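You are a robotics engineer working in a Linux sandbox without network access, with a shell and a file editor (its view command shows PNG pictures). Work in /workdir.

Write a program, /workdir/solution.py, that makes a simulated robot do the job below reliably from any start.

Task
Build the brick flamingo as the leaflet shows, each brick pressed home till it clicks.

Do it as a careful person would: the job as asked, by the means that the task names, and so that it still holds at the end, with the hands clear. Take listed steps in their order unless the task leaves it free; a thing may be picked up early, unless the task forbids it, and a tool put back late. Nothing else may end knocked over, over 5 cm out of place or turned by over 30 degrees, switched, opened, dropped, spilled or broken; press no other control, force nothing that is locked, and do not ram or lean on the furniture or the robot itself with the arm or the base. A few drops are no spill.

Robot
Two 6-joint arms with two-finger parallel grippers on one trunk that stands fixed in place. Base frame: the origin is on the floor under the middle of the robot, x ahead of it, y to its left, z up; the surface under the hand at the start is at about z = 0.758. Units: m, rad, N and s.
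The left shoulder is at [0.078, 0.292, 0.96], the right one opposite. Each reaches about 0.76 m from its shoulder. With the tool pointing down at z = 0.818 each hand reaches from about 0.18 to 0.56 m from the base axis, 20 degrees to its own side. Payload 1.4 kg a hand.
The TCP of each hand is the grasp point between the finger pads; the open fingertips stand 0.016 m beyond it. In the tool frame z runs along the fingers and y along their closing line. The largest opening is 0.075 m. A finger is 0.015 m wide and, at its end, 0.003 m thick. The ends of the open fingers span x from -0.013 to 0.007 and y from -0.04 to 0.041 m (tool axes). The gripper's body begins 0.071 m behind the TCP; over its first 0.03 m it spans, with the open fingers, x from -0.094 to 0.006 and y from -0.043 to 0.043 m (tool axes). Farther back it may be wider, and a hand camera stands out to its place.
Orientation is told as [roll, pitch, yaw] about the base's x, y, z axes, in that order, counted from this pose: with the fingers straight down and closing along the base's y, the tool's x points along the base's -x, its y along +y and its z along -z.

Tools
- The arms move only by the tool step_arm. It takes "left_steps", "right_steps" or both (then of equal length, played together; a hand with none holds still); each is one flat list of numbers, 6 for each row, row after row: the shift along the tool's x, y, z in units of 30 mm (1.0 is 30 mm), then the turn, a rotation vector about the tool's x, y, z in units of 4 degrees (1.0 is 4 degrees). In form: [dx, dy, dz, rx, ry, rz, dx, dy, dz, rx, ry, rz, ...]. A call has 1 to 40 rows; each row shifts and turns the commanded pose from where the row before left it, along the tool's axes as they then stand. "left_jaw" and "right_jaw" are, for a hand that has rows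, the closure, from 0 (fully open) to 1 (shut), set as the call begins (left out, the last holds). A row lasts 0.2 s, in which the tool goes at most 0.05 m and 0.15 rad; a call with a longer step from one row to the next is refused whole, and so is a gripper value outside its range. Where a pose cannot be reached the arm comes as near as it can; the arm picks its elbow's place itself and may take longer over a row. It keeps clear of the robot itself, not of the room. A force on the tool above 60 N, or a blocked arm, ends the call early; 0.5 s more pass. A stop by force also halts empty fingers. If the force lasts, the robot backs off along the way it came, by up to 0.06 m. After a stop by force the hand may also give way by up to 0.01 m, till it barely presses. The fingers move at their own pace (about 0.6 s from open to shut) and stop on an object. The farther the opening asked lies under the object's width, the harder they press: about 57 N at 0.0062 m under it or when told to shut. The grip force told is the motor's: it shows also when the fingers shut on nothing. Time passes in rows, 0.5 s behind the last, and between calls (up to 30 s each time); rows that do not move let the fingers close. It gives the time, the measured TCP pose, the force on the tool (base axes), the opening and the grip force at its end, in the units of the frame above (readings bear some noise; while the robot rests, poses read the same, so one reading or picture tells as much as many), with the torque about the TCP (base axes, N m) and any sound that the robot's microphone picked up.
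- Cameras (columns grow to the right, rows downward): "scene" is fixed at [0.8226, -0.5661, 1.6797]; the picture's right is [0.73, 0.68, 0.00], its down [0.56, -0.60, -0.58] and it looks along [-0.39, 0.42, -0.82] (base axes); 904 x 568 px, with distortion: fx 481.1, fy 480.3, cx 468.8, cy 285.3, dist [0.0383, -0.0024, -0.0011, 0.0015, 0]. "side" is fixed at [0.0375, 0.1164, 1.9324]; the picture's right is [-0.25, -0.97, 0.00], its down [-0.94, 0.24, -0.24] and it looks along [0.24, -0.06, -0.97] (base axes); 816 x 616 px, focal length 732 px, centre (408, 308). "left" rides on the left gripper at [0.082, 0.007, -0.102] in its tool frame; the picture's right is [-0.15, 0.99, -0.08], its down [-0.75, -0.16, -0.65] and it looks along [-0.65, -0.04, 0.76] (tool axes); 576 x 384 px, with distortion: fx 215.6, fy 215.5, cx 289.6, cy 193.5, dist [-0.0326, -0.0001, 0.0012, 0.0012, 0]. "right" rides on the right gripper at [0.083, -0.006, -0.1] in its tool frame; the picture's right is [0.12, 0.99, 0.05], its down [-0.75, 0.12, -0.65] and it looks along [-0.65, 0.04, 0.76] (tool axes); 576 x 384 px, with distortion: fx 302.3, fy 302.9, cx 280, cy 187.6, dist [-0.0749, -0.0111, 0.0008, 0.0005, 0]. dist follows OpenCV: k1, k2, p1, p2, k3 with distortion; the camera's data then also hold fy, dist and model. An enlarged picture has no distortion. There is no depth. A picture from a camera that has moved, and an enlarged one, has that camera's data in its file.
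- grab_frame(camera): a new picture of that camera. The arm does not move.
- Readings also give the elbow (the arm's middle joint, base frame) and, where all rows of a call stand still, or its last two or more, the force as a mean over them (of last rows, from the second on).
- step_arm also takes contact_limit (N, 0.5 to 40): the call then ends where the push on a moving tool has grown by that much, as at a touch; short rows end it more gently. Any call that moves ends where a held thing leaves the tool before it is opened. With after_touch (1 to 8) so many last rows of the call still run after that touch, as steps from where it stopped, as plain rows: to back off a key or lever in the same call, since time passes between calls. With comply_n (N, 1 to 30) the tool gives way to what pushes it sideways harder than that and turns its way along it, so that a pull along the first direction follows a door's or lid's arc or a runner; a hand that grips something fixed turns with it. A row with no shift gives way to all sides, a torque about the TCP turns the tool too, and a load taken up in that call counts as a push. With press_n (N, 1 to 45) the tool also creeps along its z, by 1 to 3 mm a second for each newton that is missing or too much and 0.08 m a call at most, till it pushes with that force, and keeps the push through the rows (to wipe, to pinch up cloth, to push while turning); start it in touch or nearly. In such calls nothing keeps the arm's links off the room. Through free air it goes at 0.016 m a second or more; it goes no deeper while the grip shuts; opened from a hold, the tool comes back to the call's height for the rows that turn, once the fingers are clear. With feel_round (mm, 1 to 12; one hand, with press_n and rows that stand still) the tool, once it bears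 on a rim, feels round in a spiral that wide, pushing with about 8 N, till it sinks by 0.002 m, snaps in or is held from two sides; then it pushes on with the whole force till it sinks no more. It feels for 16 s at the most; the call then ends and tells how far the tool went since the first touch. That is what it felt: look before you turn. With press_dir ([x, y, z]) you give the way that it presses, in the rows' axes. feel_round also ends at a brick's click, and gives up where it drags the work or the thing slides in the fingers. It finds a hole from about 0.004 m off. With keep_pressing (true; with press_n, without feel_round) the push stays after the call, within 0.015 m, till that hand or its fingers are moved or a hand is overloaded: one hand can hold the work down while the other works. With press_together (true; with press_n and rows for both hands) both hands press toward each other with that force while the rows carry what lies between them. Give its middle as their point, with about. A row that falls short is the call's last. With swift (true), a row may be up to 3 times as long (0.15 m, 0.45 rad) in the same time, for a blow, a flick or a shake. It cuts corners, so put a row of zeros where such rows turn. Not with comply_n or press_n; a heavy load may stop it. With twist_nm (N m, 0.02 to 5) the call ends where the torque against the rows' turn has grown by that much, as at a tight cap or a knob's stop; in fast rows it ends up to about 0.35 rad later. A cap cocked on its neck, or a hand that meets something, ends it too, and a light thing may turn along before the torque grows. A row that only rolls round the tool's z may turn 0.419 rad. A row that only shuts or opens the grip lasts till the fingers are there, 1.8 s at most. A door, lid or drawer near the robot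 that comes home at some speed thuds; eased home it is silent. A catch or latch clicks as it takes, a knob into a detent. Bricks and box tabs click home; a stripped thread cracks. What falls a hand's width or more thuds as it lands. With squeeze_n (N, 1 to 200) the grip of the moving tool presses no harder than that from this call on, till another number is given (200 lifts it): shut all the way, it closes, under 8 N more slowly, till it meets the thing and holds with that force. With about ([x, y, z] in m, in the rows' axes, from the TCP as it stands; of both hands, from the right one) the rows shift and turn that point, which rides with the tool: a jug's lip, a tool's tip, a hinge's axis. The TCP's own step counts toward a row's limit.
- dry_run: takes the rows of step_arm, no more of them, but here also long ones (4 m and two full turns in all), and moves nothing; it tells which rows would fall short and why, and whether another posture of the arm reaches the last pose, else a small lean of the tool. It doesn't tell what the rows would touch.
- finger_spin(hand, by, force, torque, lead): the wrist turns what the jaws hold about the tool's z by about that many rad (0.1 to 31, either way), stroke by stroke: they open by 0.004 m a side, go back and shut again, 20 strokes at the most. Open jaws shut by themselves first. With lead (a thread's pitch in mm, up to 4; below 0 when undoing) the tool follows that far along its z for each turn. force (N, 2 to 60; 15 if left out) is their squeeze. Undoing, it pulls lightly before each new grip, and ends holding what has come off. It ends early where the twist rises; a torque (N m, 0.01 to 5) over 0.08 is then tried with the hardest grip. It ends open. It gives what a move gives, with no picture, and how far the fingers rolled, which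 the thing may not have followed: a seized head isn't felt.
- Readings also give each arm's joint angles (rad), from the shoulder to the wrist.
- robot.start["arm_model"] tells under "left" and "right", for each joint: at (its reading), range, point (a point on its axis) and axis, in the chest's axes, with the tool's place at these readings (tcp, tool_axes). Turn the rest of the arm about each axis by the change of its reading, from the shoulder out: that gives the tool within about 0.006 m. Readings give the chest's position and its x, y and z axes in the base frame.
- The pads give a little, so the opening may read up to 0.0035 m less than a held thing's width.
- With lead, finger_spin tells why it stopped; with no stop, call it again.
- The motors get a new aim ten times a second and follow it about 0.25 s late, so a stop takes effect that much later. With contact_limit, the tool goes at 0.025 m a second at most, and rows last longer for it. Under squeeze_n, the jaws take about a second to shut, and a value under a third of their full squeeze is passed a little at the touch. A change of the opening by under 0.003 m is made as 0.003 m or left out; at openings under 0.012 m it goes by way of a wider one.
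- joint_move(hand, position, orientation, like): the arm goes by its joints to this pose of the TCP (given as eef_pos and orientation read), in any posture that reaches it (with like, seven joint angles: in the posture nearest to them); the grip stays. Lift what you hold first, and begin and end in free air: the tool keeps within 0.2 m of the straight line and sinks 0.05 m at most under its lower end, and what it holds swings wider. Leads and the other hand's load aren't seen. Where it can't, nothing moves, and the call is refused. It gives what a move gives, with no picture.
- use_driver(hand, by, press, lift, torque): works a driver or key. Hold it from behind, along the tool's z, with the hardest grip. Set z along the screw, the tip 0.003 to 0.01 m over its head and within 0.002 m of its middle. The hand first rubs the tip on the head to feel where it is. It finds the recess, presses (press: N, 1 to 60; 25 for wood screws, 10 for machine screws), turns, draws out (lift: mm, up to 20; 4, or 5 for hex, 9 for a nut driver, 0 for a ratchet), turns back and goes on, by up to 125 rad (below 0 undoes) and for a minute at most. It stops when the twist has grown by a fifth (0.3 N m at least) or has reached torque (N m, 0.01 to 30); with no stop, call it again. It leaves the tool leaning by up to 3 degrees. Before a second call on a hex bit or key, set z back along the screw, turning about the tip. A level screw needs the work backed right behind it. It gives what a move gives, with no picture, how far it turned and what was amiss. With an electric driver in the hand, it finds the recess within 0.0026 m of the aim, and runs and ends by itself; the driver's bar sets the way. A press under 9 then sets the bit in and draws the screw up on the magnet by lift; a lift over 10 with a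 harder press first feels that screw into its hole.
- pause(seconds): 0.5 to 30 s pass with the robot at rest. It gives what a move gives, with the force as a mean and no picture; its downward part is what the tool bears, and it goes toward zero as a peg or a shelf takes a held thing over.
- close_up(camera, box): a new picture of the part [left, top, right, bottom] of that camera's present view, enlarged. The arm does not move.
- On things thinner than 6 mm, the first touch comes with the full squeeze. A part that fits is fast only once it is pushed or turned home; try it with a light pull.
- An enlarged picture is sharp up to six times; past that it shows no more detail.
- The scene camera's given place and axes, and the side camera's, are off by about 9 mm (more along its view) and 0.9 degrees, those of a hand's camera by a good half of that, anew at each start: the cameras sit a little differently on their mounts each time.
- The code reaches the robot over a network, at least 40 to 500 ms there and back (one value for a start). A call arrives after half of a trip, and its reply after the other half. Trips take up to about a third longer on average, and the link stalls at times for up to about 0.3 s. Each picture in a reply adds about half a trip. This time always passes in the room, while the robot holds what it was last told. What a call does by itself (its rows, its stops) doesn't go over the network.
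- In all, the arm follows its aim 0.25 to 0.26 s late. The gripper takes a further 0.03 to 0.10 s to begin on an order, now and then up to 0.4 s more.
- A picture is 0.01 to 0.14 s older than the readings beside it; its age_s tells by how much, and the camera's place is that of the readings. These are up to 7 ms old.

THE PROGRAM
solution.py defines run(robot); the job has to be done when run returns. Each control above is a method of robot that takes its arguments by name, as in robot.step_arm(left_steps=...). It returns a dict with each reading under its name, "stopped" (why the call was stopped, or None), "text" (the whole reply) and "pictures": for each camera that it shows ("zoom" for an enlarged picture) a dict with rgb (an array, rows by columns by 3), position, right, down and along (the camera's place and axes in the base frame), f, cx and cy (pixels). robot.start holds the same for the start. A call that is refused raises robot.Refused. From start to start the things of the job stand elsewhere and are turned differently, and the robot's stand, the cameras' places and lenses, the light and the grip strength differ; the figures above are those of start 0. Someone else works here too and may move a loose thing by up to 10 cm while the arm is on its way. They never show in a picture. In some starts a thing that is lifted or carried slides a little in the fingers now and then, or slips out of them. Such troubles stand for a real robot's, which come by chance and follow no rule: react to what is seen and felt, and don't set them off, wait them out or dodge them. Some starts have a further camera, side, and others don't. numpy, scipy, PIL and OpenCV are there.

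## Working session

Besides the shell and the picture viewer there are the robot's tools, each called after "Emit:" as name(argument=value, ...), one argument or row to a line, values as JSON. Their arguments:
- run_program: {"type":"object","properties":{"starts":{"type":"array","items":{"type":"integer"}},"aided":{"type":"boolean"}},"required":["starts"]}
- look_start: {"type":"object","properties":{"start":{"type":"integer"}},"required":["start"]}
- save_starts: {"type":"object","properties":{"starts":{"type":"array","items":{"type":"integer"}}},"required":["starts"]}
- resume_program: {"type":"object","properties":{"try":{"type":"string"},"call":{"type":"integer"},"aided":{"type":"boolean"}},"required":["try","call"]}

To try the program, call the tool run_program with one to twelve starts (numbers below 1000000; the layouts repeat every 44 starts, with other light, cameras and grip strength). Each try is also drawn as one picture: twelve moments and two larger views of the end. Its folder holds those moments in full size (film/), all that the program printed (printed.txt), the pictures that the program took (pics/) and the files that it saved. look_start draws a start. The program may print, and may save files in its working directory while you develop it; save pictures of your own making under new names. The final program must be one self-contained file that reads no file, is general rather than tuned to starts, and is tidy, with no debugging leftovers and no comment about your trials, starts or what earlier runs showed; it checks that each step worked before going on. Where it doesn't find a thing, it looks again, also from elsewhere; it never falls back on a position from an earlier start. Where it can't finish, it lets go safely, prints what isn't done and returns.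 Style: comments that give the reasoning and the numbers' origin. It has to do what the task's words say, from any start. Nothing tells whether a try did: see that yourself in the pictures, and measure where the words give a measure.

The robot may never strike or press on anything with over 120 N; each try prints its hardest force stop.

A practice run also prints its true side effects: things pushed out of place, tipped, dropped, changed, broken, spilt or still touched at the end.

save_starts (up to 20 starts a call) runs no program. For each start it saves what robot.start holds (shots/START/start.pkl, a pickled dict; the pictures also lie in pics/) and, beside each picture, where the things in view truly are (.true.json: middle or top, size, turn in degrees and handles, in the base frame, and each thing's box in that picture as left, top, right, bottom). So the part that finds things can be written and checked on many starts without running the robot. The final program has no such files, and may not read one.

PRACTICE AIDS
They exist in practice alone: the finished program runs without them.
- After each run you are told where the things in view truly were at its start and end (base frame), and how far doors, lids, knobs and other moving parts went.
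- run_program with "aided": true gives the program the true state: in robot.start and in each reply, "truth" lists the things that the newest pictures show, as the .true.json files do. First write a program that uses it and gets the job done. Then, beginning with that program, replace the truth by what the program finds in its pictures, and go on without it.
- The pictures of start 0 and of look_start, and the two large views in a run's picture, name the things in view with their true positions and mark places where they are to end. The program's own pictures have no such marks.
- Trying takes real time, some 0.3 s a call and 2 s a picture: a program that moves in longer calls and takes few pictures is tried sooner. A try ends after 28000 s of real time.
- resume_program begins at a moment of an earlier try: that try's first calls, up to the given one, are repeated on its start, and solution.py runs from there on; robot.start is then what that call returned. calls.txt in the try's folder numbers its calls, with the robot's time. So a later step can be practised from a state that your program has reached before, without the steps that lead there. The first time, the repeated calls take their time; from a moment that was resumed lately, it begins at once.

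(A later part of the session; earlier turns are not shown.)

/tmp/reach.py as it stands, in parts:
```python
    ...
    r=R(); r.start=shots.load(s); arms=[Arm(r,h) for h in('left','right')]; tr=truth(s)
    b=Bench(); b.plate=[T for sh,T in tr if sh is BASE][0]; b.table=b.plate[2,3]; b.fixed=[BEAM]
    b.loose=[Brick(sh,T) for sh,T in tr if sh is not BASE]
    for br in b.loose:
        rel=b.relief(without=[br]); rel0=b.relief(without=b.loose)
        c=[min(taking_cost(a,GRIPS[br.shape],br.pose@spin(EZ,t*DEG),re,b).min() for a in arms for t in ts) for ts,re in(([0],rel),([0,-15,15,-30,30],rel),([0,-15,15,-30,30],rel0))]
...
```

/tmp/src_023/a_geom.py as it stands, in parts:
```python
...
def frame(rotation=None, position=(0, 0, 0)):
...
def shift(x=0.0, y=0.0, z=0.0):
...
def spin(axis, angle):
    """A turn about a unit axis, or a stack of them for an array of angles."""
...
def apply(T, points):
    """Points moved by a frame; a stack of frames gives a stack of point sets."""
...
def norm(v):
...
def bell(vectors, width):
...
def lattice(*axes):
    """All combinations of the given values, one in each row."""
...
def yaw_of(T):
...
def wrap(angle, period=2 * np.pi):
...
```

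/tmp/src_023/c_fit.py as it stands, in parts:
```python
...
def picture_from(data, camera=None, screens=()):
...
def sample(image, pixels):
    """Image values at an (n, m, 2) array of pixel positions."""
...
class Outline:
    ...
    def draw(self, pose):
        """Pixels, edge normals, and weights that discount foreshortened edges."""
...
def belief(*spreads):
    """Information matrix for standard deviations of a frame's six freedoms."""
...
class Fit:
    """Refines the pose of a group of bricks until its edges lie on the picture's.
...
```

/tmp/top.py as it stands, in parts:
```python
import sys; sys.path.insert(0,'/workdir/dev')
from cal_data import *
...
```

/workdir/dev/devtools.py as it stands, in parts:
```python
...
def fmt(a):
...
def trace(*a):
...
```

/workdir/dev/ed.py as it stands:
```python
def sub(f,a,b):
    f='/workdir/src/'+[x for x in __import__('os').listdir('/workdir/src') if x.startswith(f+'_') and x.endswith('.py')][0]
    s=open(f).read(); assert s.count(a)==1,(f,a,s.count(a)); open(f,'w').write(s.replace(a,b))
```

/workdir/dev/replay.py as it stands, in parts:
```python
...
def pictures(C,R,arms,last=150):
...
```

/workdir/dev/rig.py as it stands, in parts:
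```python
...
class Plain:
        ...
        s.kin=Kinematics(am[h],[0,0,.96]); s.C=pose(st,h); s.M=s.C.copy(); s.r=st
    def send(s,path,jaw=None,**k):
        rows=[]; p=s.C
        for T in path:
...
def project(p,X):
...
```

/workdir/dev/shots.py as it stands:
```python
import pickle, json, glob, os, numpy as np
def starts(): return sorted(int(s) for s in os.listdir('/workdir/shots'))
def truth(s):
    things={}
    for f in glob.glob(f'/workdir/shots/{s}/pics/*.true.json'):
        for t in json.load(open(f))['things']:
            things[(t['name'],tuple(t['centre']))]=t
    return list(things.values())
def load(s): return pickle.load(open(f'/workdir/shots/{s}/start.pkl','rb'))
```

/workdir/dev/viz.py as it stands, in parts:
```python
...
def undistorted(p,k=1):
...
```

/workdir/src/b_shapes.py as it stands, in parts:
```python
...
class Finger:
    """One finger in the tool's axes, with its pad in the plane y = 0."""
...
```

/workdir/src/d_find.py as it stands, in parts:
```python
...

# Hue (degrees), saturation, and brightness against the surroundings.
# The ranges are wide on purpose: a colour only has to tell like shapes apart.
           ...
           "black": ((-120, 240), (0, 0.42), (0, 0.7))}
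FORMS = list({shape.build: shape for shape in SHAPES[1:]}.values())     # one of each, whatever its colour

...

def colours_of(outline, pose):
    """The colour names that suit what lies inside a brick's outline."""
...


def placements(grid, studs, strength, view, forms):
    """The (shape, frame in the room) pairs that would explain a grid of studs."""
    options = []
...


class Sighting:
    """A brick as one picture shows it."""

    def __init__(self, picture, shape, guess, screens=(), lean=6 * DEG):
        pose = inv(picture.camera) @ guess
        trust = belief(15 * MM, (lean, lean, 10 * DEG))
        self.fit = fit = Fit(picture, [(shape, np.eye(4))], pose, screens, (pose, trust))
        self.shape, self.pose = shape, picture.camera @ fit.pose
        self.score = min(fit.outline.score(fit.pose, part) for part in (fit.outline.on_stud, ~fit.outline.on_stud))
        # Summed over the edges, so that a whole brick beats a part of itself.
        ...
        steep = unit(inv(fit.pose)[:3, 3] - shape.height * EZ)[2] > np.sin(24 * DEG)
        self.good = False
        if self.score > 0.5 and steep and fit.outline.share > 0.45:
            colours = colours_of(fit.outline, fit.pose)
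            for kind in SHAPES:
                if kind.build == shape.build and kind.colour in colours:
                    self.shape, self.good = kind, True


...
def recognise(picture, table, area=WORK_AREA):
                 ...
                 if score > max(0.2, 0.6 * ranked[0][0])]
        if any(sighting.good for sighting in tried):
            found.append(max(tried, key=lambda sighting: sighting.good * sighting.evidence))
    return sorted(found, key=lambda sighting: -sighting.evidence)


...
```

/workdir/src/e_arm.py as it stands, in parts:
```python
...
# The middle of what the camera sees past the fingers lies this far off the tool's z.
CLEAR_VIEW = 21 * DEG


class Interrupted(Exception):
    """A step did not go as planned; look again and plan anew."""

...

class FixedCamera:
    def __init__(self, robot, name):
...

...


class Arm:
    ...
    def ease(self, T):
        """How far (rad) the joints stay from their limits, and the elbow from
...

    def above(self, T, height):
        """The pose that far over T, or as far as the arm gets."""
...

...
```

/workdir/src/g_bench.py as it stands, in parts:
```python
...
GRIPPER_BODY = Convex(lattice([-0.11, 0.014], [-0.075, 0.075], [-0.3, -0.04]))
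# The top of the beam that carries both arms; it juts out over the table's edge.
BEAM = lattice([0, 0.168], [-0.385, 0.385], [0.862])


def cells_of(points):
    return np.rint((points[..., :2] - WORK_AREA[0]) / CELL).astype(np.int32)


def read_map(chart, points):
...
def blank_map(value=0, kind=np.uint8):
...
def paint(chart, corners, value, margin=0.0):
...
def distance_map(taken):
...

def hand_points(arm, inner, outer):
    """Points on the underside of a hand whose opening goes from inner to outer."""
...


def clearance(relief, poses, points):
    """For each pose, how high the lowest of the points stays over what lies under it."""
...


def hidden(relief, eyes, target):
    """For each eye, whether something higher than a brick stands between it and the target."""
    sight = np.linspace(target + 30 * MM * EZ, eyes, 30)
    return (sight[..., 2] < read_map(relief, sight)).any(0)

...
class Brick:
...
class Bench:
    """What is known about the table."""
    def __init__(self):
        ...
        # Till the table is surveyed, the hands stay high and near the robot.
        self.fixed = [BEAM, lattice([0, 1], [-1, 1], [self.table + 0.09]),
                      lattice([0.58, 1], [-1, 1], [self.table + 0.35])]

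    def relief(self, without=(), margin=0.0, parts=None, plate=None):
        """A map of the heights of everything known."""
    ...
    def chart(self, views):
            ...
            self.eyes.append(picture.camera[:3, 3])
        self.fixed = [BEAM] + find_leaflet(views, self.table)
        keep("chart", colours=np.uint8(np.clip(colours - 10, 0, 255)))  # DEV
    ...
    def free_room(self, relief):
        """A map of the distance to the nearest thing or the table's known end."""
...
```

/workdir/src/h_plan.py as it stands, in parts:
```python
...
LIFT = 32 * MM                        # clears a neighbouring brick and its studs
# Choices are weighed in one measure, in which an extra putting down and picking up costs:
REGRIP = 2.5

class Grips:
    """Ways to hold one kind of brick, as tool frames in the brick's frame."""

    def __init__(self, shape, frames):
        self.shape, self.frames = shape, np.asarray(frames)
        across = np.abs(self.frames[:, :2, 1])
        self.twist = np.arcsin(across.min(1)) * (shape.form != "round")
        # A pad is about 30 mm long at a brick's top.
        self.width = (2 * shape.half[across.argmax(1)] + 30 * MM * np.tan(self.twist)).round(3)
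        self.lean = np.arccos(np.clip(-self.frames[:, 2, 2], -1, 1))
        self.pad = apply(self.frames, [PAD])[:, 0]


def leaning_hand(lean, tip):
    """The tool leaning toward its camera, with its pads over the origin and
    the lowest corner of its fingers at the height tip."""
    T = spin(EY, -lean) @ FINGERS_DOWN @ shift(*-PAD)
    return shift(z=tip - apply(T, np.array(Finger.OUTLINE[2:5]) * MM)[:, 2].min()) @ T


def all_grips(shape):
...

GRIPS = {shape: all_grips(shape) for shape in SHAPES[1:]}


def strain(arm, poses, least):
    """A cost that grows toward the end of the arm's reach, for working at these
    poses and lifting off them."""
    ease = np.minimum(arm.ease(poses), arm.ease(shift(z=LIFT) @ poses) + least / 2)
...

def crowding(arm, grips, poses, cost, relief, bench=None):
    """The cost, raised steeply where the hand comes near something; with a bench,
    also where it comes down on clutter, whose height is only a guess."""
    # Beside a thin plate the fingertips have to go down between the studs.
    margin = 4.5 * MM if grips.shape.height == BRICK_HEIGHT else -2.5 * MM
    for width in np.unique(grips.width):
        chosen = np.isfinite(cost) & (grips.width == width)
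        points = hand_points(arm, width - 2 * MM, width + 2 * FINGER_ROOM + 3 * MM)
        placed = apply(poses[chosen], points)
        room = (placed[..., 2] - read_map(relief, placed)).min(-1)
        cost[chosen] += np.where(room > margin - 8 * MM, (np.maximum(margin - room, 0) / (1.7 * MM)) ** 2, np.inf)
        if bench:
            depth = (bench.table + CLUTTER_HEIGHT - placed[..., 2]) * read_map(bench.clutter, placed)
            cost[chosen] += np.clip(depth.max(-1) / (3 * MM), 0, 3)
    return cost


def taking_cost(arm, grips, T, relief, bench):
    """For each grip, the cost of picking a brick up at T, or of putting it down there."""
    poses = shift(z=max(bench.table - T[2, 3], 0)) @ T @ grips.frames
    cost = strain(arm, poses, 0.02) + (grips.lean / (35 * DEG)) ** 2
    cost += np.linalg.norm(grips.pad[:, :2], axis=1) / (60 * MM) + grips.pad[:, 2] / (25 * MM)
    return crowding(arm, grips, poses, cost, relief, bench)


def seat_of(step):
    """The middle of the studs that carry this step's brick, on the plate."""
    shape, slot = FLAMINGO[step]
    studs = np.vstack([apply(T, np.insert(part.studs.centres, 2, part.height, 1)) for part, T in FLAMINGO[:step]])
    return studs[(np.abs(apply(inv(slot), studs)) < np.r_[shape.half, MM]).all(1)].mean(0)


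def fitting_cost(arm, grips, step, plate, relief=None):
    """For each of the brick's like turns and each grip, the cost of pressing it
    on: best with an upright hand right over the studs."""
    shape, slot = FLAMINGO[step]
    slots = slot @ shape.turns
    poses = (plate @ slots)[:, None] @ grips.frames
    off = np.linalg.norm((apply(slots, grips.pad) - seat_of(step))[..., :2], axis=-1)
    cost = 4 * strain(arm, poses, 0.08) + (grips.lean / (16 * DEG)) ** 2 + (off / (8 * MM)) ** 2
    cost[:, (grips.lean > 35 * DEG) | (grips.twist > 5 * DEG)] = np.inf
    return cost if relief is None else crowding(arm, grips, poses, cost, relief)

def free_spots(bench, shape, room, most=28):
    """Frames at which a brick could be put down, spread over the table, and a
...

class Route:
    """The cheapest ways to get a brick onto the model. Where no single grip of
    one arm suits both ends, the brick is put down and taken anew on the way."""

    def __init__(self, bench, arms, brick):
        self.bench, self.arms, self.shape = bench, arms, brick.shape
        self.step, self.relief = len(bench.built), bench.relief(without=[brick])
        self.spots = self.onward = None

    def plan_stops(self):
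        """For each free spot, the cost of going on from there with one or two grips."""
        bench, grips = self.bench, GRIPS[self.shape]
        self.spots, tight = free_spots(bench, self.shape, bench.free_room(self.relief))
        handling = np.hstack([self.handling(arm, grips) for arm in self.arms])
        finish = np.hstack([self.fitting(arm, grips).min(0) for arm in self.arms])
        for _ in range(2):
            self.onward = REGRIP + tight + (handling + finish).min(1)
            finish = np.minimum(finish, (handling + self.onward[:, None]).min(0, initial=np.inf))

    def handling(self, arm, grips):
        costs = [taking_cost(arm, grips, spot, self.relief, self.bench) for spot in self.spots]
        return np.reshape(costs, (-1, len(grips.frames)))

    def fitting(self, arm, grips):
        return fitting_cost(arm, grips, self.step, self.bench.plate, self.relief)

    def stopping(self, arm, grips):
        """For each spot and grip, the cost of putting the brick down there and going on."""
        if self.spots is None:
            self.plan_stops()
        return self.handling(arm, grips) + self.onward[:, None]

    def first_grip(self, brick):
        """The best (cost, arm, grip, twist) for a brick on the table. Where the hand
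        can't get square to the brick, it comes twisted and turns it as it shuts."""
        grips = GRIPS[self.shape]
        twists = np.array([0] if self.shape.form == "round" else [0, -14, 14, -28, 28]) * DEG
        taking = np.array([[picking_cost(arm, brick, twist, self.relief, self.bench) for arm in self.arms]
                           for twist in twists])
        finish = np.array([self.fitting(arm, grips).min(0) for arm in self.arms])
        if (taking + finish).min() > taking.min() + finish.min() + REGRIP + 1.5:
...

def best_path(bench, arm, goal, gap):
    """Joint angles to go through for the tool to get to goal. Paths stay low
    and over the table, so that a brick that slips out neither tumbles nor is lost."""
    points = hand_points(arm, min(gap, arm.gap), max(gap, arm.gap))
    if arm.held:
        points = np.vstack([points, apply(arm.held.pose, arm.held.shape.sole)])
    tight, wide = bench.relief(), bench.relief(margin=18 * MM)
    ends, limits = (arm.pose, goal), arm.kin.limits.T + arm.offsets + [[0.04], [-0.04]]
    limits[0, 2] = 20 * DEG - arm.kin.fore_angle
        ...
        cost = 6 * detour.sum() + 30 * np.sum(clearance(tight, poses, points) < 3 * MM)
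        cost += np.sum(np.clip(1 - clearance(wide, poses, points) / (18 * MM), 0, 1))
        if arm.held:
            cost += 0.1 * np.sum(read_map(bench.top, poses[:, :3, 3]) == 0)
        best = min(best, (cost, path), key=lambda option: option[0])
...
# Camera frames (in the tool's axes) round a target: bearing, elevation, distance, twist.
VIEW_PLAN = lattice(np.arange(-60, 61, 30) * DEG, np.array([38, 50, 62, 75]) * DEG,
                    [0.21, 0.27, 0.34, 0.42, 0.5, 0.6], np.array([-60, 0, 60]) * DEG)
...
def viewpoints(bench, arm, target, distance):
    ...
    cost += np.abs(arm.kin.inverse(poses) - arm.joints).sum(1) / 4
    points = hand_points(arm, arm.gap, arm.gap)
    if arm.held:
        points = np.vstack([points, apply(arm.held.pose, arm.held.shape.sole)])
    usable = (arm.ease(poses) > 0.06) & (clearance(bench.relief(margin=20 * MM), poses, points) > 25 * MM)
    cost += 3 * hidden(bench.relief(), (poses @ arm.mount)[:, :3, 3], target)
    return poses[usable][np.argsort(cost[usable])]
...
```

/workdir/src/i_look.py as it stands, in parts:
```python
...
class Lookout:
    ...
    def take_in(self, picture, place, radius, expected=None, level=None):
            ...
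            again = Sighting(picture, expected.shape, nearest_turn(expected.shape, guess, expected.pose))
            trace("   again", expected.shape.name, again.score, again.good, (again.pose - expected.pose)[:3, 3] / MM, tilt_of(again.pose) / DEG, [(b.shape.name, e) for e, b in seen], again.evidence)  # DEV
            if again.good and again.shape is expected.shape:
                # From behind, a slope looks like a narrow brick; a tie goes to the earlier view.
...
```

View /tmp/a.png

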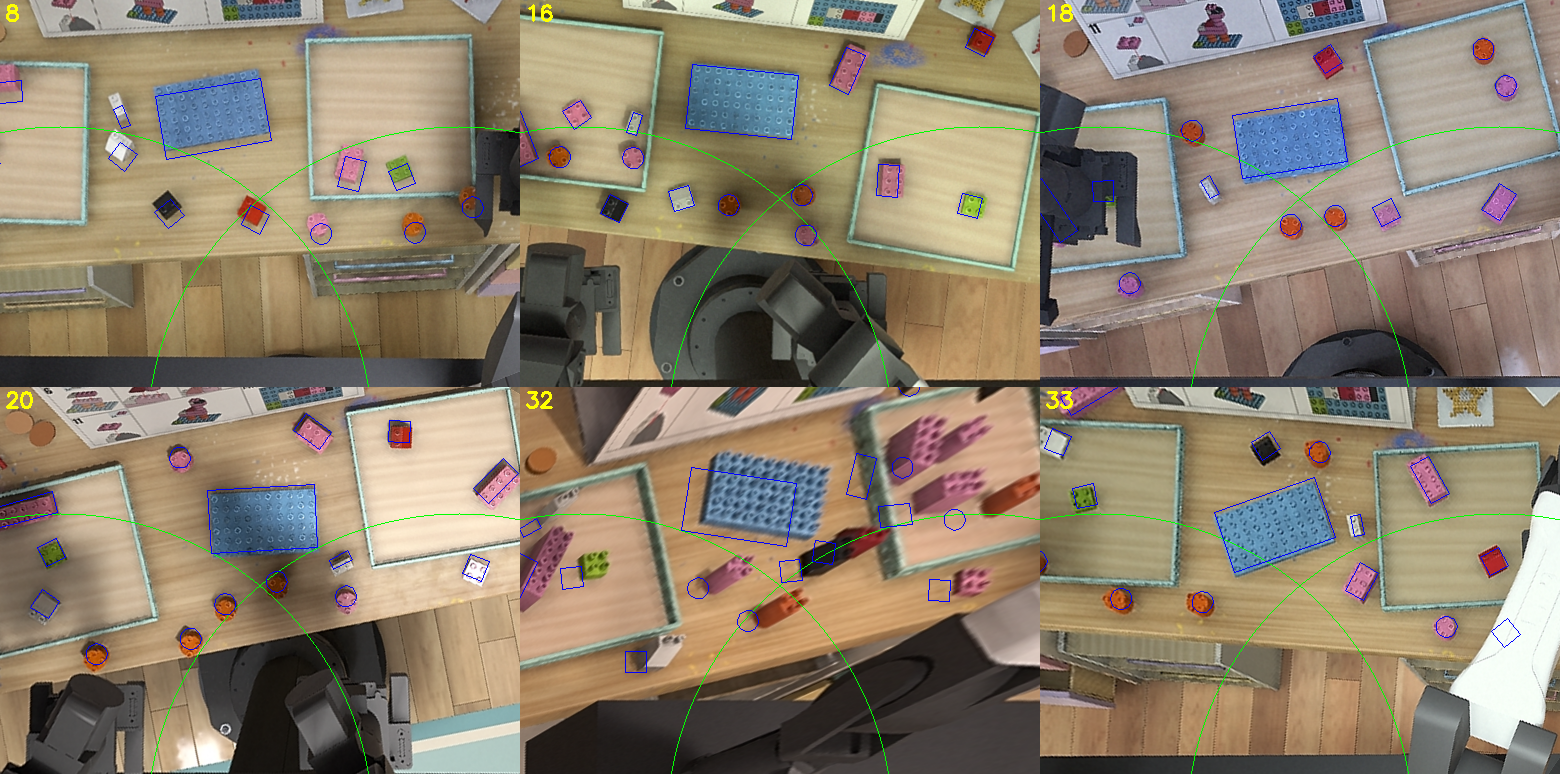

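```bash
cd /workdir
python3 - <<'E'
import sys; sys.path.insert(0,'/workdir/dev')
from ed import sub
s=open('/workdir/src/d_find.py').read()
a=s.index('# Hue (degrees), saturation'); b=s.index('FORMS = list')
s=s[:a]+'''# Hue (degrees), saturation, and logarithm of the brightness against the surroundings:
# as the cameras usually show them, and how much light and colour cast make them vary.
COLOURS = {"pink": [(-22, 0.39, 0), (13, 0.08, 0.4)], "red": [(2, 0.76, -0.6), (7, 0.09, 0.4)],
           "orange": [(21, 0.8, -0.35), (6, 0.11, 0.4)], "green": [(75, 0.65, -0.4), (10, 0.13, 0.4)],
           "blue": [(208, 0.45, -0.1), (12, 0.1, 0.4)], "white": [(30, 0.09, 0.2), (90, 0.07, 0.3)],
           "black": [(30, 0.15, -1.3), (90, 0.12, 0.35)]}
'''+s[b:]
a=s.index('def colours_of'); b=s.index('def placements')
s=s[:a]+'''def kind_of(form, outline, pose):
    """Of the bricks with this form, the one whose colour lies inside the outline; or None."""
    picture, pixels = outline.picture, outline.draw(pose)[0]
    # Most weight goes to the sides: tops mirror the lamps and look pale.
    rim = pixels[~outline.on_stud]
    rgb, around = (np.median(sample(picture.rgb, [rim + share * (rim.mean(0) - rim) for share in shares]),
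                             axis=(0, 1), keepdims=True) for shares in ((0.1, 0.2, 0.35), (-0.3, -0.6)))
    hue, saturation, _ = cv2.cvtColor(rgb / 255, cv2.COLOR_RGB2HSV)[0, 0]
    values = np.array([wrap(hue - 60, 360) + 60, saturation, np.log((rgb.mean() + 1) / (around.mean() + 1))])
    odd = {name: np.square((values - usual) / spread).sum() for name, (usual, spread) in COLOURS.items()}
    kind = min((kind for kind in SHAPES if kind.build == form.build), key=lambda kind: odd[kind.colour])
    return kind if odd[kind.colour] < min(*odd.values(), 17) + 8 else None


'''+s[b:]
open('/workdir/src/d_find.py','w').write(s)
sub('d','''        self.good = False
        if self.score > 0.5 and steep and fit.outline.share > 0.45:
            colours = colours_of(fit.outline, fit.pose)
            for kind in SHAPES:
                if kind.build == shape.build and kind.colour in colours:
                    self.shape, self.good = kind, True
''','''        good = self.score > 0.5 and steep and fit.outline.share > 0.45
        self.shape = kind_of(form, fit.outline, fit.pose) if good else None
''')
sub('d','''    """A brick as one picture shows it."""

    def __init__(self, picture, shape, guess, screens=(), lean=6 * DEG):
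        pose = inv(picture.camera) @ guess
        trust = belief(15 * MM, (lean, lean, 10 * DEG))
        self.fit = fit = Fit(picture, [(shape, np.eye(4))], pose, screens, (pose, trust))
        self.shape, self.pose = shape, picture.camera @ fit.pose
''','''    """A brick as one picture shows it; its shape is None where the picture doesn't bear it out."""

    def __init__(self, picture, form, guess):
        pose = inv(picture.camera) @ guess
        trust = belief(15 * MM, np.array([6, 6, 10]) * DEG)
        self.fit = fit = Fit(picture, [(form, np.eye(4))], pose, prior=(pose, trust))
        self.pose = picture.camera @ fit.pose
''')
sub('d','''        if any(sighting.good for sighting in tried):
            found.append(max(tried, key=lambda sighting: sighting.good * sighting.evidence))
''','''        found += sorted((sighting for sighting in tried if sighting.shape), key=lambda sighting: sighting.evidence)[-1:]
''')
sub('i','again.score, again.good,','again.score, again.shape is expected.shape,')
sub('i','if again.good and again.shape is expected.shape','if again.shape is expected.shape')

# the robot's own body
sub('g','''# The top of the beam that carries both arms; it juts out over the table's edge.
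BEAM = lattice([0, 0.168], [-0.385, 0.385], [0.862])
''','''# Tops of the beam that carries both arms and of their shoulders, as the hand cameras
# show them, with the 15 mm or so that the robot keeps from itself.
TRUNK = [lattice([0, 0.174], [-0.446, 0.446], [0.874]),
         lattice([0, 0.125], [0.245, 0.355], [1.2]), lattice([0, 0.125], [-0.355, -0.245], [1.2])]
''')
sub('g','''        self.fixed = [BEAM, lattice([0, 1], [-1, 1], [self.table + 0.09]),
                      lattice([0.58, 1], [-1, 1], [self.table + 0.35])]''','''        self.fixed = TRUNK + [lattice([0, 1], [-1, 1], [self.table + 0.09]),
                              lattice([0.58, 1], [-1, 1], [self.table + 0.35])]''')
sub('g','self.fixed = [BEAM] + find','self.fixed = TRUNK + find')
sub('g','''    sight = np.linspace(target + 30 * MM * EZ, eyes, 30)
    return (sight[..., 2] < read_map(relief, sight)).any(0)''','''    sight = np.linspace(target, eyes, 40)
    return (np.maximum(sight[..., 2], target[2] + 35 * MM) < read_map(relief, sight)).any(0)''')
E
sed -i 's/b.fixed=\[BEAM\]/b.fixed=TRUNK/' /tmp/reach.py; python3 - <<'E'
s=open('/tmp/reach.py').read()
a=s.index('        rel=b.relief')
s=s[:a]+'''        if br.pose[0,3]>.30: continue
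        rel=b.relief(without=[br])
        c=[min(taking_cost(a,GRIPS[br.shape],br.pose,rel,b).min() for a in arms)]+[min(picking_cost(a,br,t*DEG,rel,b).min() for a in arms for t in ts) for ts in([0],[0,-14,14,-28,28])]
        if c[1]>2.5: print(l,br.shape.name,br.pose[:3,3].round(3).tolist(),'%.0f'%(yaw_of(br.pose)/DEG),np.round(c,1))
'''
open('/tmp/reach2.py','w').write(s)
E
python3 /tmp/reach2.py
```

```text
13 white 1x2 brick [0.181, 0.264, 0.763] -145 [inf inf inf]
17 orange round brick [0.188, 0.321, 0.769] 97 [inf inf inf]
21 red slope [0.213, -0.376, 0.76] 86 [inf inf inf]
```

```bash
cd /workdir && cat > /tmp/dbg.py <<'E'
import sys; sys.path.insert(0,'/workdir/dev')
from cal_data import *
import shots
class R: pass
for s,x in((13,.181),(17,.188),(21,.213),(14,.202)):
    r=R(); r.start=shots.load(s); arms=[Arm(r,h) for h in('left','right')]; tr=truth(s)
    b=Bench(); b.plate=[T for sh,T in tr if sh is BASE][0]; b.table=b.plate[2,3]; b.fixed=TRUNK
    b.loose=[Brick(sh,T) for sh,T in tr if sh is not BASE]
    br=min(b.loose,key=lambda k:abs(k.pose[0,3]-x)); a=arms[int(br.pose[1,3]<0)]; G=GRIPS[br.shape]; P=br.pose@G.frames; rel=b.relief(without=[br])
    out=[]
    for T,w,st in zip(P,G.width,strain(a,P,.02)):
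        if st<9:
            H=hand_points(a,w-2*MM,w+17*MM); X=apply(T,H); bad=X[:,2]<read_map(rel,X); 
            d=np.linalg.norm(np.maximum(np.abs(X)-[.16,.432,.86],0),axis=1)
            out.append((-d.min()/MM,bad.sum(),T[:3,0],T[:3,2],H[d.argmin()]/MM,X[d.argmin()]/MM))
    print(s,br.shape.name)
    for o in sorted(out,key=lambda o:o[0])[:9:3]: print('  ',devtools.fmt(o))
E
python3 /tmp/dbg.py;  python3 /tmp/top.py 13 17 21 14 27 29
```

```text
13 white 1x2 brick
   (-0 91 [0.65 0.45 0.62] [0.50 0.35 -0.79] [-11 -29 9.00] [159 283 769])
   (-0 86 [0.71 0.50 0.50] [0.41 0.29 -0.87] [-11 -29 9.00] [158 283 770])
   (-0 82 [0.77 0.54 0.34] [0.28 0.20 -0.94] [-11 -29 9.00] [158 282 772])
17 orange round brick
   (-14.5 4 [-0.98 -0.12 0.17] [-0.17 -0.02 -0.98] [7.00 27 16] [175 347 776])
   (-14.1 3 [-0.98 0.14 0.17] [-0.17 0.02 -0.98] [7.00 -27 16] [174 296 776])
   (-13.6 2 [-0.93 -0.11 0.34] [-0.34 -0.04 -0.94] [7.00 27 16] [174 346 778])
21 red slope
   (-1.59 13 [0.05 0.71 -0.71] [-0.05 -0.71 -0.71] [-16 -54 -60] [162 -337 842])
   (-1.07 15 [-0.05 -0.79 0.62] [-0.04 -0.61 -0.79] [12 54 -60] [161 -344 843])
   (-0.765 13 [0.04 0.63 -0.78] [-0.05 -0.78 -0.63] [-44 -54 -60] [161 -349 856])
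14 white 1x2 brick
   (-21.8 0 [-0.76 -0.55 0.34] [-0.28 -0.20 -0.94] [7.00 19 16] [182 418 759])
   (-21.3 0 [-0.70 -0.51 0.50] [-0.40 -0.29 -0.87] [7.00 19 16] [181 417 761])
   (-21.1 0 [-0.64 -0.46 0.62] [-0.50 -0.36 -0.79] [7.00 19 16] [181 417 763])
```

View /tmp/a.png

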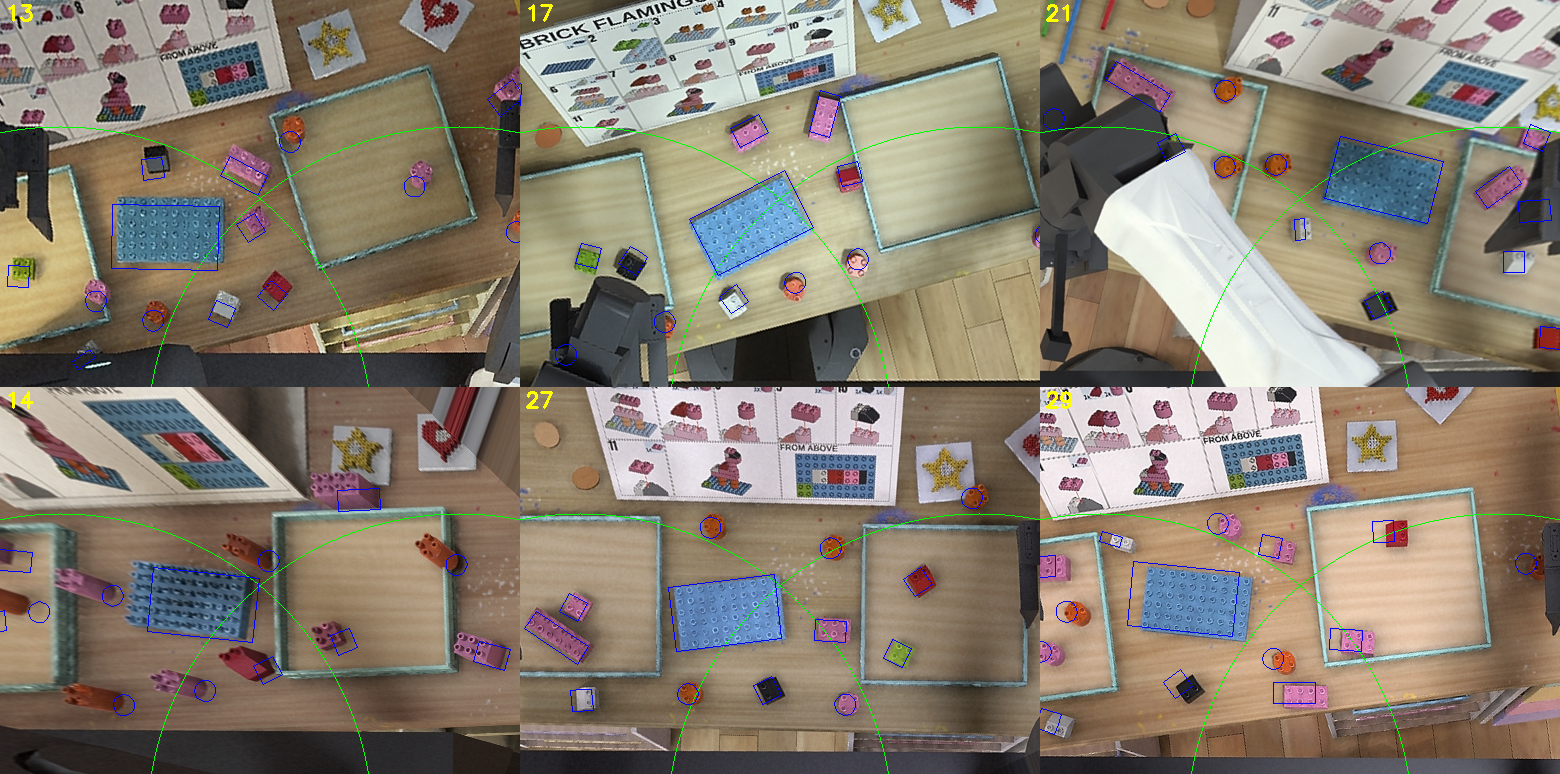

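```bash
cd /workdir && cat > /tmp/beam.py <<'E'
import sys; sys.path.insert(0,'/workdir/dev')
from cal_data import *
from viz import *
import shots
ims=[]
for s in (0,14,32):
    st=shots.load(s); p=undistorted(st['pictures']['scene'],3); pic=picture_from(p); im=np.ascontiguousarray((255*(p['rgb'][...,::-1]/255.)**.5).astype(np.uint8))
    for z in (0.86,.82,.8,.78):
        px=pic.project(apply(inv(pic.camera),np.array([[.16,-.1,z],[.16,-.05,z]]))); cv2.polylines(im,[px.astype(np.int32)],False,(0,255,0),1)
    ims.append(cv2.getRectSubPix(im,(450,350),tuple(map(float,px[0]))))
cv2.imwrite('/tmp/a.png',np.hstack(ims))
E
python3 /tmp/beam.py
```

```text
(no output)
```

View /tmp/a.png

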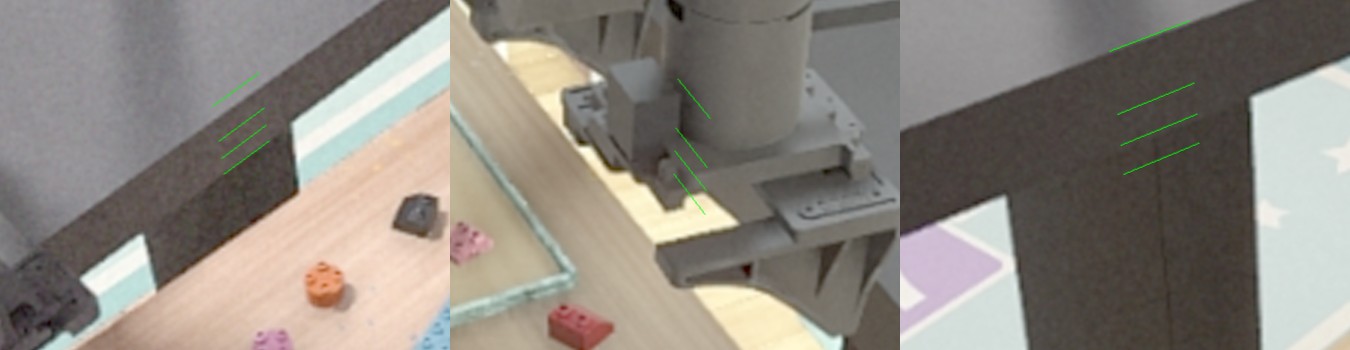

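```bash
cd /workdir && python3 - <<'E'
import sys; sys.path.insert(0,'/workdir/dev')
from ed import sub
def cut(f,a,b,new=''):
    import glob
    f=glob.glob(f'/workdir/src/{f}_*.py')[0]; s=open(f).read(); i=s.index(a); j=s.index(b,i) if b else len(s); open(f,'w').write(s[:i]+new+s[j:]); return s[i:j]
open('/workdir/dev/ed.py','a').write('''
def cut(f,a,b,new=''):
    """replace from a up to (not including) b"""
    import glob
    f=glob.glob(f'/workdir/src/{f}_*.py')[0]; s=open(f).read(); assert s.count(a)==1,(a,s.count(a)); i=s.index(a); j=s.index(b,i) if b else len(s); open(f,'w').write(s[:i]+new+s[j:]); return s[i:j]
''')
# ---- arm
cut('g','# Tops of the beam','\n\ndef cells_of')
cut('g','def hand_points','def clearance')
sub('g','''TRUNK + [lattice([0, 1], [-1, 1], [self.table + 0.09]),
                              lattice([0.58, 1], [-1, 1], [self.table + 0.35])]''','''[lattice([0, 1], [-1, 1], [self.table + 0.09]), lattice([0.58, 1], [-1, 1], [self.table + 0.35])]''')
sub('g','TRUNK + find','find')
sub('g','''    return (np.maximum(sight[..., 2], target[2] + 35 * MM) < read_map(relief, sight)).any(0)''',
'''    behind = np.maximum(sight[..., 2], target[2] + 35 * MM) < read_map(relief, sight)
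    return (behind | (near_trunk(sight) > 0.4)).any(0)''')
sub('e','''CLEAR_VIEW = 21 * DEG
''','''CLEAR_VIEW = 21 * DEG
# Middle and half size of the beam that carries the arms, and of a shoulder, from pictures.
TRUNK = np.array([[(0, 0, 0.83), (0.16, 0.432, 0.03)], [(0, 0.3, 1), (0.115, 0.045, 0.2)]])
KEEP_OFF = 20 * MM        # the robot refuses to go much nearer to itself
''')
sub('e','''class FixedCamera:''','''def near_trunk(points):
    """For each point, from 0 where it keeps off the robot's trunk to 1 where it touches."""
    near, out = points[..., 0] < TRUNK[0, 1, 0] + KEEP_OFF, np.zeros(points.shape[:-1])
    beyond = np.maximum(np.abs(np.abs(points[near])[:, None] - TRUNK[:, 0]) - TRUNK[:, 1], 0)
    out[near] = np.maximum(1 - np.linalg.norm(beyond, axis=-1).min(-1) / KEEP_OFF, 0)
    return out


class FixedCamera:''')
cut('e','    def above(self','    def send(','''    def hull(self, *gaps):
        """Points on the underside of the hand as it goes between these openings."""
        inner, outer = min(gaps) / 2, max(gaps) / 2
        z, far, thick = np.array(Finger.SECTIONS[::-1]).T * MM
        points = []
        for level in np.array([16, 9, 1, -9, -22, -40]) * MM:
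            back, out = np.interp(level, z, far), outer + np.interp(level, z, thick)
            points.append(lattice(np.linspace(back, 7 * MM, int(-back / (15 * MM)) + 2),
                                  [-out, -inner, inner, out], [level]))
        wide = max(50 * MM, outer + 30 * MM)
        return np.vstack(points + [
            lattice([-0.085], [-wide, -inner, inner, wide], [-0.046]),                     # finger carriers
            lattice(np.linspace(-0.1, 0.012, 5), np.linspace(-wide, wide, 5), [-0.06]),    # rack
            lattice([-0.1, 0.012], [-0.05, 0, 0.05], [-0.09]),
            lattice([-0.13, 0.0], [-0.04, 0.04], [-0.14, -0.21]),                          # wrist motors
            self.mount[:3, 3] - np.outer([0.03, 0.055], EX),                               # camera stalk
            apply(self.mount, lattice([-0.016, 0.016], [-0.016, 0.016], [-0.028, 0.003]))])

    def bulk(self, *gaps):
        """The same from the present opening on, and with what the hand holds."""
        load = [apply(self.held.pose, self.held.shape.sole)] if self.held else []
        return np.vstack([self.hull(self.gap, *gaps)] + load)

    def above(self, T, height):
        """The pose that far over T, or as far as the arm gets; beside the trunk, aslant."""
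        rises = height * lattice([0, 0.3, 0.6], [0], [1])
        rise = rises[near_trunk(apply(T, self.bulk()) + rises[:, None]).max(1).argmin()]
        poses = np.array([shift(*share * rise) @ T for share in np.linspace(1, 0, 12)])
        return poses[np.minimum(self.ease(poses), 0.01).argmax()]

''')
# ---- plan
cut('h','def crowding','def seat_of','''def crowding(arm, grips, poses, cost, relief, bench=None):
    """The cost, raised steeply where the hand comes near something; with a bench,
    also where it comes down on clutter, whose height is only a guess."""
    # Beside a thin plate the fingertips have to go down between the studs.
    margin = 4.5 * MM if grips.shape.height == BRICK_HEIGHT else -2.5 * MM
    for width in np.unique(grips.width):
        chosen = np.isfinite(cost) & (grips.width == width)
        placed = apply(poses[chosen], arm.hull(width - 2 * MM, width + 2 * FINGER_ROOM + 3 * MM))
        lack = np.maximum(margin + read_map(relief, placed) - placed[..., 2], 9 * MM * near_trunk(placed)).max(-1)
        cost[chosen] += np.where(lack < 8 * MM, (lack / (1.7 * MM)) ** 2, np.inf)
        if bench:
            depth = (bench.table + CLUTTER_HEIGHT - placed[..., 2]) * read_map(bench.clutter, placed)
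            cost[chosen] += np.clip(depth.max(-1) / (3 * MM), 0, 3)
    return cost


def doubt(bench, poses):
    """A cost for tool poses like those at which something went wrong before."""
    return sum(3 * bell((poses - tried)[..., :3, 0], 0.4) * bell((poses - tried)[..., :3, 3], 30 * MM)
               for tried in bench.failed)


def taking_cost(arm, grips, T, relief, bench):
    """For each grip, the cost of picking a brick up at T, or of putting it down there."""
    poses = shift(z=max(bench.table - T[2, 3], 0)) @ T @ grips.frames
    cost = strain(arm, poses, 0.02) + (grips.lean / (35 * DEG)) ** 2 + doubt(bench, poses)
    cost += np.linalg.norm(grips.pad[:, :2], axis=1) / (60 * MM) + grips.pad[:, 2] / (25 * MM)
    return crowding(arm, grips, poses, cost, relief, bench)


def approach_height(T):
    """A hand that leans toward its camera has to be higher for that to look down on the brick."""
    return 50 * MM + 60 * MM * np.maximum(-T[..., 2, 0], 0)


def picking_cost(arms, brick, relief, bench):
    """The cost of picking a brick up with each skew, arm and grip; it is higher
    where the camera can't see the brick."""
    costs = []
    for grips, arm in itertools.product(SKEWED[brick.shape], arms):
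        poses = brick.pose @ grips.frames
        eyes = (poses @ arm.mount)[:, :3, 3] + np.outer(approach_height(poses), EZ)
        costs.append(taking_cost(arm, grips, brick.pose, relief, bench) + 5.5 * np.sqrt(grips.skew / (14 * DEG))
                     + 5 * hidden(relief, eyes, brick.pose[:3, 3]))
    return np.reshape(costs, (-1, len(arms), len(costs[0])))


''')
cut('h','class Grips:','def leaning_hand','''class Grips:
    """Ways to hold one kind of brick, as tool frames in the brick's frame."""

    def __init__(self, shape, frames):
        self.shape, self.frames = shape, np.asarray(frames)
        across = np.abs(self.frames[:, :2, 1])
        square = np.linalg.norm(across, axis=1) if shape.form == "round" else across.max(1)
        self.skew = np.arccos(np.minimum(square, 1)).round(3)          # between the pads and the sides
        # A pad is about 30 mm long at a brick's top.
        self.width = (2 * shape.half[across.argmax(1)] + 30 * MM * np.tan(self.skew)).round(3)
        self.lean = np.arccos(np.clip(-self.frames[:, 2, 2], -1, 1))
        self.pad = apply(self.frames, [PAD])[:, 0]

    def askew(self, twist, cant):
        """The same grips, turned about the upright and tipped toward one finger."""
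        return Grips(self.shape, [shift(*pad) @ spin(EZ, twist) @ spin(np.cross(T[:3, 1], EZ), cant) @ shift(*-pad) @ T
                                  for T, pad in zip(self.frames, self.pad)])


''')
sub('h','''GRIPS = {shape: all_grips(shape) for shape in SHAPES[1:]}
''','''GRIPS = {shape: all_grips(shape) for shape in SHAPES[1:]}
# Where the hand can't get square to a brick, it comes askew and rights the brick as it shuts.
SKEWS = np.array([(0, 0), (0, -15), (0, 15), (-14, 0), (14, 0), (-28, 0), (28, 0)]) * DEG
SKEWED = {shape: [grips.askew(*skew) for skew in SKEWS[:1 if shape.form == "round" else None]]
          for shape, grips in GRIPS.items()}
''')
sub('h','(grips.twist > 5 * DEG)','(grips.skew > 5 * DEG)')
cut('h','class Route:','def best_path','''class Route:
    """The cheapest ways to get a brick onto the model. Where no single grip of
    one arm suits both ends, the brick is put down and taken anew on the way."""

    def __init__(self, bench, arms, brick):
        self.bench, self.arms, self.brick = bench, arms, brick
        self.renew()

    def renew(self):
        self.relief, self.spots = self.bench.relief(without=[self.brick]), None

    def plan_stops(self):
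        """For each free spot, the cost of going on from there with one or two grips."""
        bench, grips = self.bench, GRIPS[self.brick.shape]
        self.spots, tight = free_spots(bench, grips.shape, bench.free_room(self.relief))
        handling = np.hstack([self.handling(arm, grips, self.relief) for arm in self.arms])
        finish = np.hstack([self.fitting(arm, grips).min(0) for arm in self.arms])
        for _ in range(2):
            self.onward = REGRIP + tight + (handling + finish).min(1)
            finish = np.minimum(finish, (handling + self.onward[:, None]).min(0, initial=np.inf))

    def handling(self, arm, grips, relief):
        costs = [taking_cost(arm, grips, spot, relief, self.bench) for spot in self.spots]
        return np.reshape(costs, (-1, len(grips.frames)))

    def fitting(self, arm, grips):
        return fitting_cost(arm, grips, len(self.bench.built), self.bench, self.relief)

    def stopping(self, arm, grips):
        """For each spot and grip, the cost of putting the brick down there and going on."""
        if self.spots is None:
            self.plan_stops()
        return self.handling(arm, grips, self.relief) + self.onward[:, None]

    def plan(self):
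        """Choose the arm and the grip to pick the brick up with; gives the whole way's cost."""
        grips, taking = GRIPS[self.brick.shape], picking_cost(self.arms, self.brick, self.relief, self.bench)
        finish = np.array([self.fitting(arm, grips).min(0) for arm in self.arms])
        if (taking + finish).min() >= taking.min() + finish.min() + REGRIP + 1.5:
            finish = np.minimum(finish, [self.stopping(arm, grips).min(0, initial=np.inf) for arm in self.arms])
        skew, which, index = np.unravel_index((taking + finish).argmin(), taking.shape)
        self.arm, self.square, self.grip = self.arms[which], grips.frames[index], SKEWED[grips.shape][skew].frames[index]
        return (taking + finish).min()


class Clearing(Route):
    """The ways to move a brick to where it can still be reached later, when the
    table will look like the future relief."""

    def __init__(self, bench, arms, brick, future):
        super().__init__(bench, arms, brick)
        self.future = future

    def fitting(self, arm, grips):
        return np.full((1, len(grips.frames)), np.inf)

    def plan_stops(self):
        grips, relief = GRIPS[self.brick.shape], np.maximum(self.relief, self.future)
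        self.spots, tight = free_spots(self.bench, grips.shape, self.bench.free_room(relief))
        self.onward = 2 * tight + np.hstack([self.handling(arm, grips, relief) for arm in self.arms]).min(1)


def walled_in(bench, arms):
    """Clearings for the bricks that will be hard to get at once the model has grown."""
    for brick in list(bench.loose):
        last_use = max(step for step, (shape, _) in enumerate(FLAMINGO) if shape is brick.shape)
        if norm((brick.pose - bench.plate)[:3, 3]) < 0.25 and last_use > len(bench.built):
            now, later = (bench.relief([brick], parts=parts) for parts in (bench.built, FLAMINGO[:last_use]))
            if picking_cost(arms, brick, later, bench).min() > picking_cost(arms, brick, now, bench).min() + REGRIP + 2:
                yield Clearing(bench, arms, brick, later)


def best_slide(bench, arms):
    """The shift that brings the plate within easy reach, if one is worth the
    trouble, and clearings for the bricks that lie in its way."""
    moves = lattice(np.arange(-16, 3) * 0.01, np.arange(-15, 16) * 0.01, [0])
    length, way = np.linalg.norm(moves, axis=1), np.linspace(0, moves, 9)[1:]
    far = np.min([np.linalg.norm((bench.plate[:3, 3] + moves - arm.kin.base)[:, :2], axis=1) for arm in arms], axis=0)
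    cost = (np.maximum(far - EASY_REACH, 0) / 0.02) ** 2 + 3 * REGRIP * (length > 0) + 20 * length
    swept = way[:, :, None] + apply(bench.plate, BASE.sole)
    standing = distance_map((bench.clutter > 0) | (bench.relief(bench.loose, parts=[]) > bench.table + MM))
    cost += 600 * length * (read_map(standing, swept) < 4 * MM).any(2).mean(0)
    cost += (read_map(distance_map(bench.top), swept[-1]).max(1) / (8 * MM)) ** 2
    blocking = {}
    for brick in bench.loose:
        beyond = np.abs(apply(inv(bench.plate), apply(brick.pose, brick.shape.corners) - way[:, :, None]))[..., :2] - BASE.half
        gap = beyond.max(3).min(2)
        blocking[brick] = (length > 0) & ((gap.min(0) < 4 * MM) | (gap[-1] < 14 * MM))
    best = (cost + 1.5 * REGRIP * sum(blocking.values())).argmin()
    trace("   slide plan", far[length == 0][0], moves[best] / MM, far[best], cost[best], sum(b[best] for b in blocking.values())) if far[length == 0][0] > 0.48 else 0  # DEV
    future = bench.relief(bench.loose, parts=FLAMINGO, plate=shift(*moves[best]) @ bench.plate, margin=10 * MM)
    return moves[best], [Clearing(bench, arms, brick, future) for brick in blocking if blocking[brick][best]]


def plate_grips():
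    """The plate is too wide for the jaws, so the fingertips pinch three rows of its studs."""
    grips = Grips(BASE, [shift(*stud) @ spin(EZ, heading * DEG) @ leaning_hand(lean * DEG, PLATE_HEIGHT)
                         for heading in (0, 90, 180, 270) for lean in (0, 12, 24, 35, 44) for stud in BASE.studs.centres
                         if (np.abs(stud) < BASE.half - PITCH)[heading % 180 == 0 and 1 or 0]])
    grips.width[:] = 2 * (PITCH + STUD_RADIUS)
    return grips


''')
sub('h','[heading % 180 == 0 and 1 or 0]','[0 if heading % 180 else 1]')
sub('h','''# Choices are weighed''','''EASY_REACH = 0.44                     # from an arm's axis; beyond it the hand begins to lean
# Choices are weighed''')
cut('h','def fitting_cost','def free_spots','''def fitting_cost(arm, grips, step, bench, relief):
    """For each of the brick's like turns and each grip, the cost of pressing it
    on: best with an upright hand right over the studs."""
    shape, slot = FLAMINGO[step]
    slots = slot @ shape.turns
    poses = (bench.plate @ slots)[:, None] @ grips.frames
    off = np.linalg.norm((apply(slots, grips.pad) - seat_of(step))[..., :2], axis=-1)
    cost = 4 * strain(arm, poses, 0.08) + (grips.lean / (16 * DEG)) ** 2 + (off / (8 * MM)) ** 2 + doubt(bench, poses)
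    cost[:, (grips.lean > 35 * DEG) | (grips.skew > 5 * DEG)] = np.inf
    return crowding(arm, grips, poses, cost, relief)


''')
sub('h','''    points = hand_points(arm, min(gap, arm.gap), max(gap, arm.gap))
    if arm.held:
        points = np.vstack([points, apply(arm.held.pose, arm.held.shape.sole)])
    tight, wide = bench.relief(), bench.relief(margin=18 * MM)
''','''    points, tight, wide = arm.bulk(gap), bench.relief(), bench.relief(margin=18 * MM)
''')
sub('h','''        cost += np.sum(np.clip(1 - clearance(wide, poses, points) / (18 * MM), 0, 1))
''','''        cost += np.sum(np.clip(1 - clearance(wide, poses, points) / (18 * MM), 0, 1))
        cost += 30 * np.sum(near_trunk(apply(poses, points)).max(1) ** 2)
''')
sub('h','''    points = hand_points(arm, arm.gap, arm.gap)
    if arm.held:
        points = np.vstack([points, apply(arm.held.pose, arm.held.shape.sole)])
    usable = (arm.ease(poses) > 0.06) & (clearance(bench.relief(margin=20 * MM), poses, points) > 25 * MM)
    cost += 3 * hidden(''','''    points = arm.bulk(WIDEST)
    usable = (arm.ease(poses) > 0.06) & (clearance(bench.relief(margin=20 * MM), poses, points) > 25 * MM)
    usable &= ~near_trunk(apply(poses, points)).any(1)
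    cost += 5 * hidden(''')
sub('h','np.array([38, 50, 62, 75]) * DEG','np.array([38, 50, 62, 75, 88, 100]) * DEG')
E
cat > /tmp/reach.py <<'E'
import sys,time; sys.path.insert(0,'/workdir/dev'); t=time.time()
from cal_data import *
print('import',time.time()-t)
import shots
class R: pass
seen={}
for s in shots.starts(): seen.setdefault(s%44,s)
def setup(s):
    r=R(); r.start=shots.load(s); arms=[Arm(r,h) for h in('left','right')]; tr=truth(s)
    b=Bench(); b.plate=[T for sh,T in tr if sh is BASE][0]; b.table=b.plate[2,3]; b.fixed=[]
    b.loose=[Brick(sh,T) for sh,T in tr if sh is not BASE]
    b.top=paint(blank_map(),np.vstack([apply(T,sh.sole) for sh,T in tr]),1)
    return b,arms
if __name__=='__main__':
  for l,s in sorted(seen.items()):
    b,arms=setup(s); t=time.time(); move,cl=best_slide(b,arms); t1=time.time(); w=[c.brick.shape.name for c in walled_in(b,arms)]; t2=time.time()
    hard=[]
    for br in b.loose:
        c=picking_cost(arms,br,b.relief(without=[br]),b).min((1,2))
        if c.min()>4: hard.append((br.shape.name,br.pose[:2,3].round(2).tolist(),int(c.argmin()),round(float(c.min()),1)))
    if hard or w or move.any(): print(l,len(b.loose),(move[:2]*100).round(),len(cl),w,hard,'%.1f %.1f'%(t1-t,t2-t1))
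E
python3 /tmp/reach.py
```

```text
import 1.6338379383087158
3 15 [0. 0.] 0 [] [('white slope', [0.61, 0.5], 1, 7.0)] 0.2 0.2
5 15 [-5.  4.] 0 [] [] 0.2 0.2
8 15 [-4.  2.] 0 [] [] 0.2 0.2
13 15 [0. 0.] 0 [] [('white 1x2 brick', [0.18, 0.26], 0, 13.3)] 0.2 0.4
16 15 [-6.  5.] 0 [] [('red slope', [0.66, -0.3], 2, 7.0)] 0.2 0.4
18 15 [ -2. -15.] 0 [] [] 0.2 0.2
20 15 [-5. 12.] 0 [] [('red slope', [0.65, -0.21], 1, 8.4)] 0.2 0.3
21 15 [0. 0.] 0 [] [('red slope', [0.21, -0.38], 2, 10.1)] 0.2 0.4
23 15 [0. 0.] 0 ['white 1x2 brick'] [] 0.2 0.3
24 15 [0. 0.] 0 [] [('white slope', [0.79, 0.19], 0, inf)] 0.2 0.2
28 15 [-4. -5.] 0 [] [] 0.2 0.2
32 15 [-4.  8.] 0 [] [] 0.2 0.3
33 15 [-8.  0.] 0 ['black slope'] [('pink 2x6 brick', [0.72, 0.31], 2, 9.4)] 0.2 0.3
```

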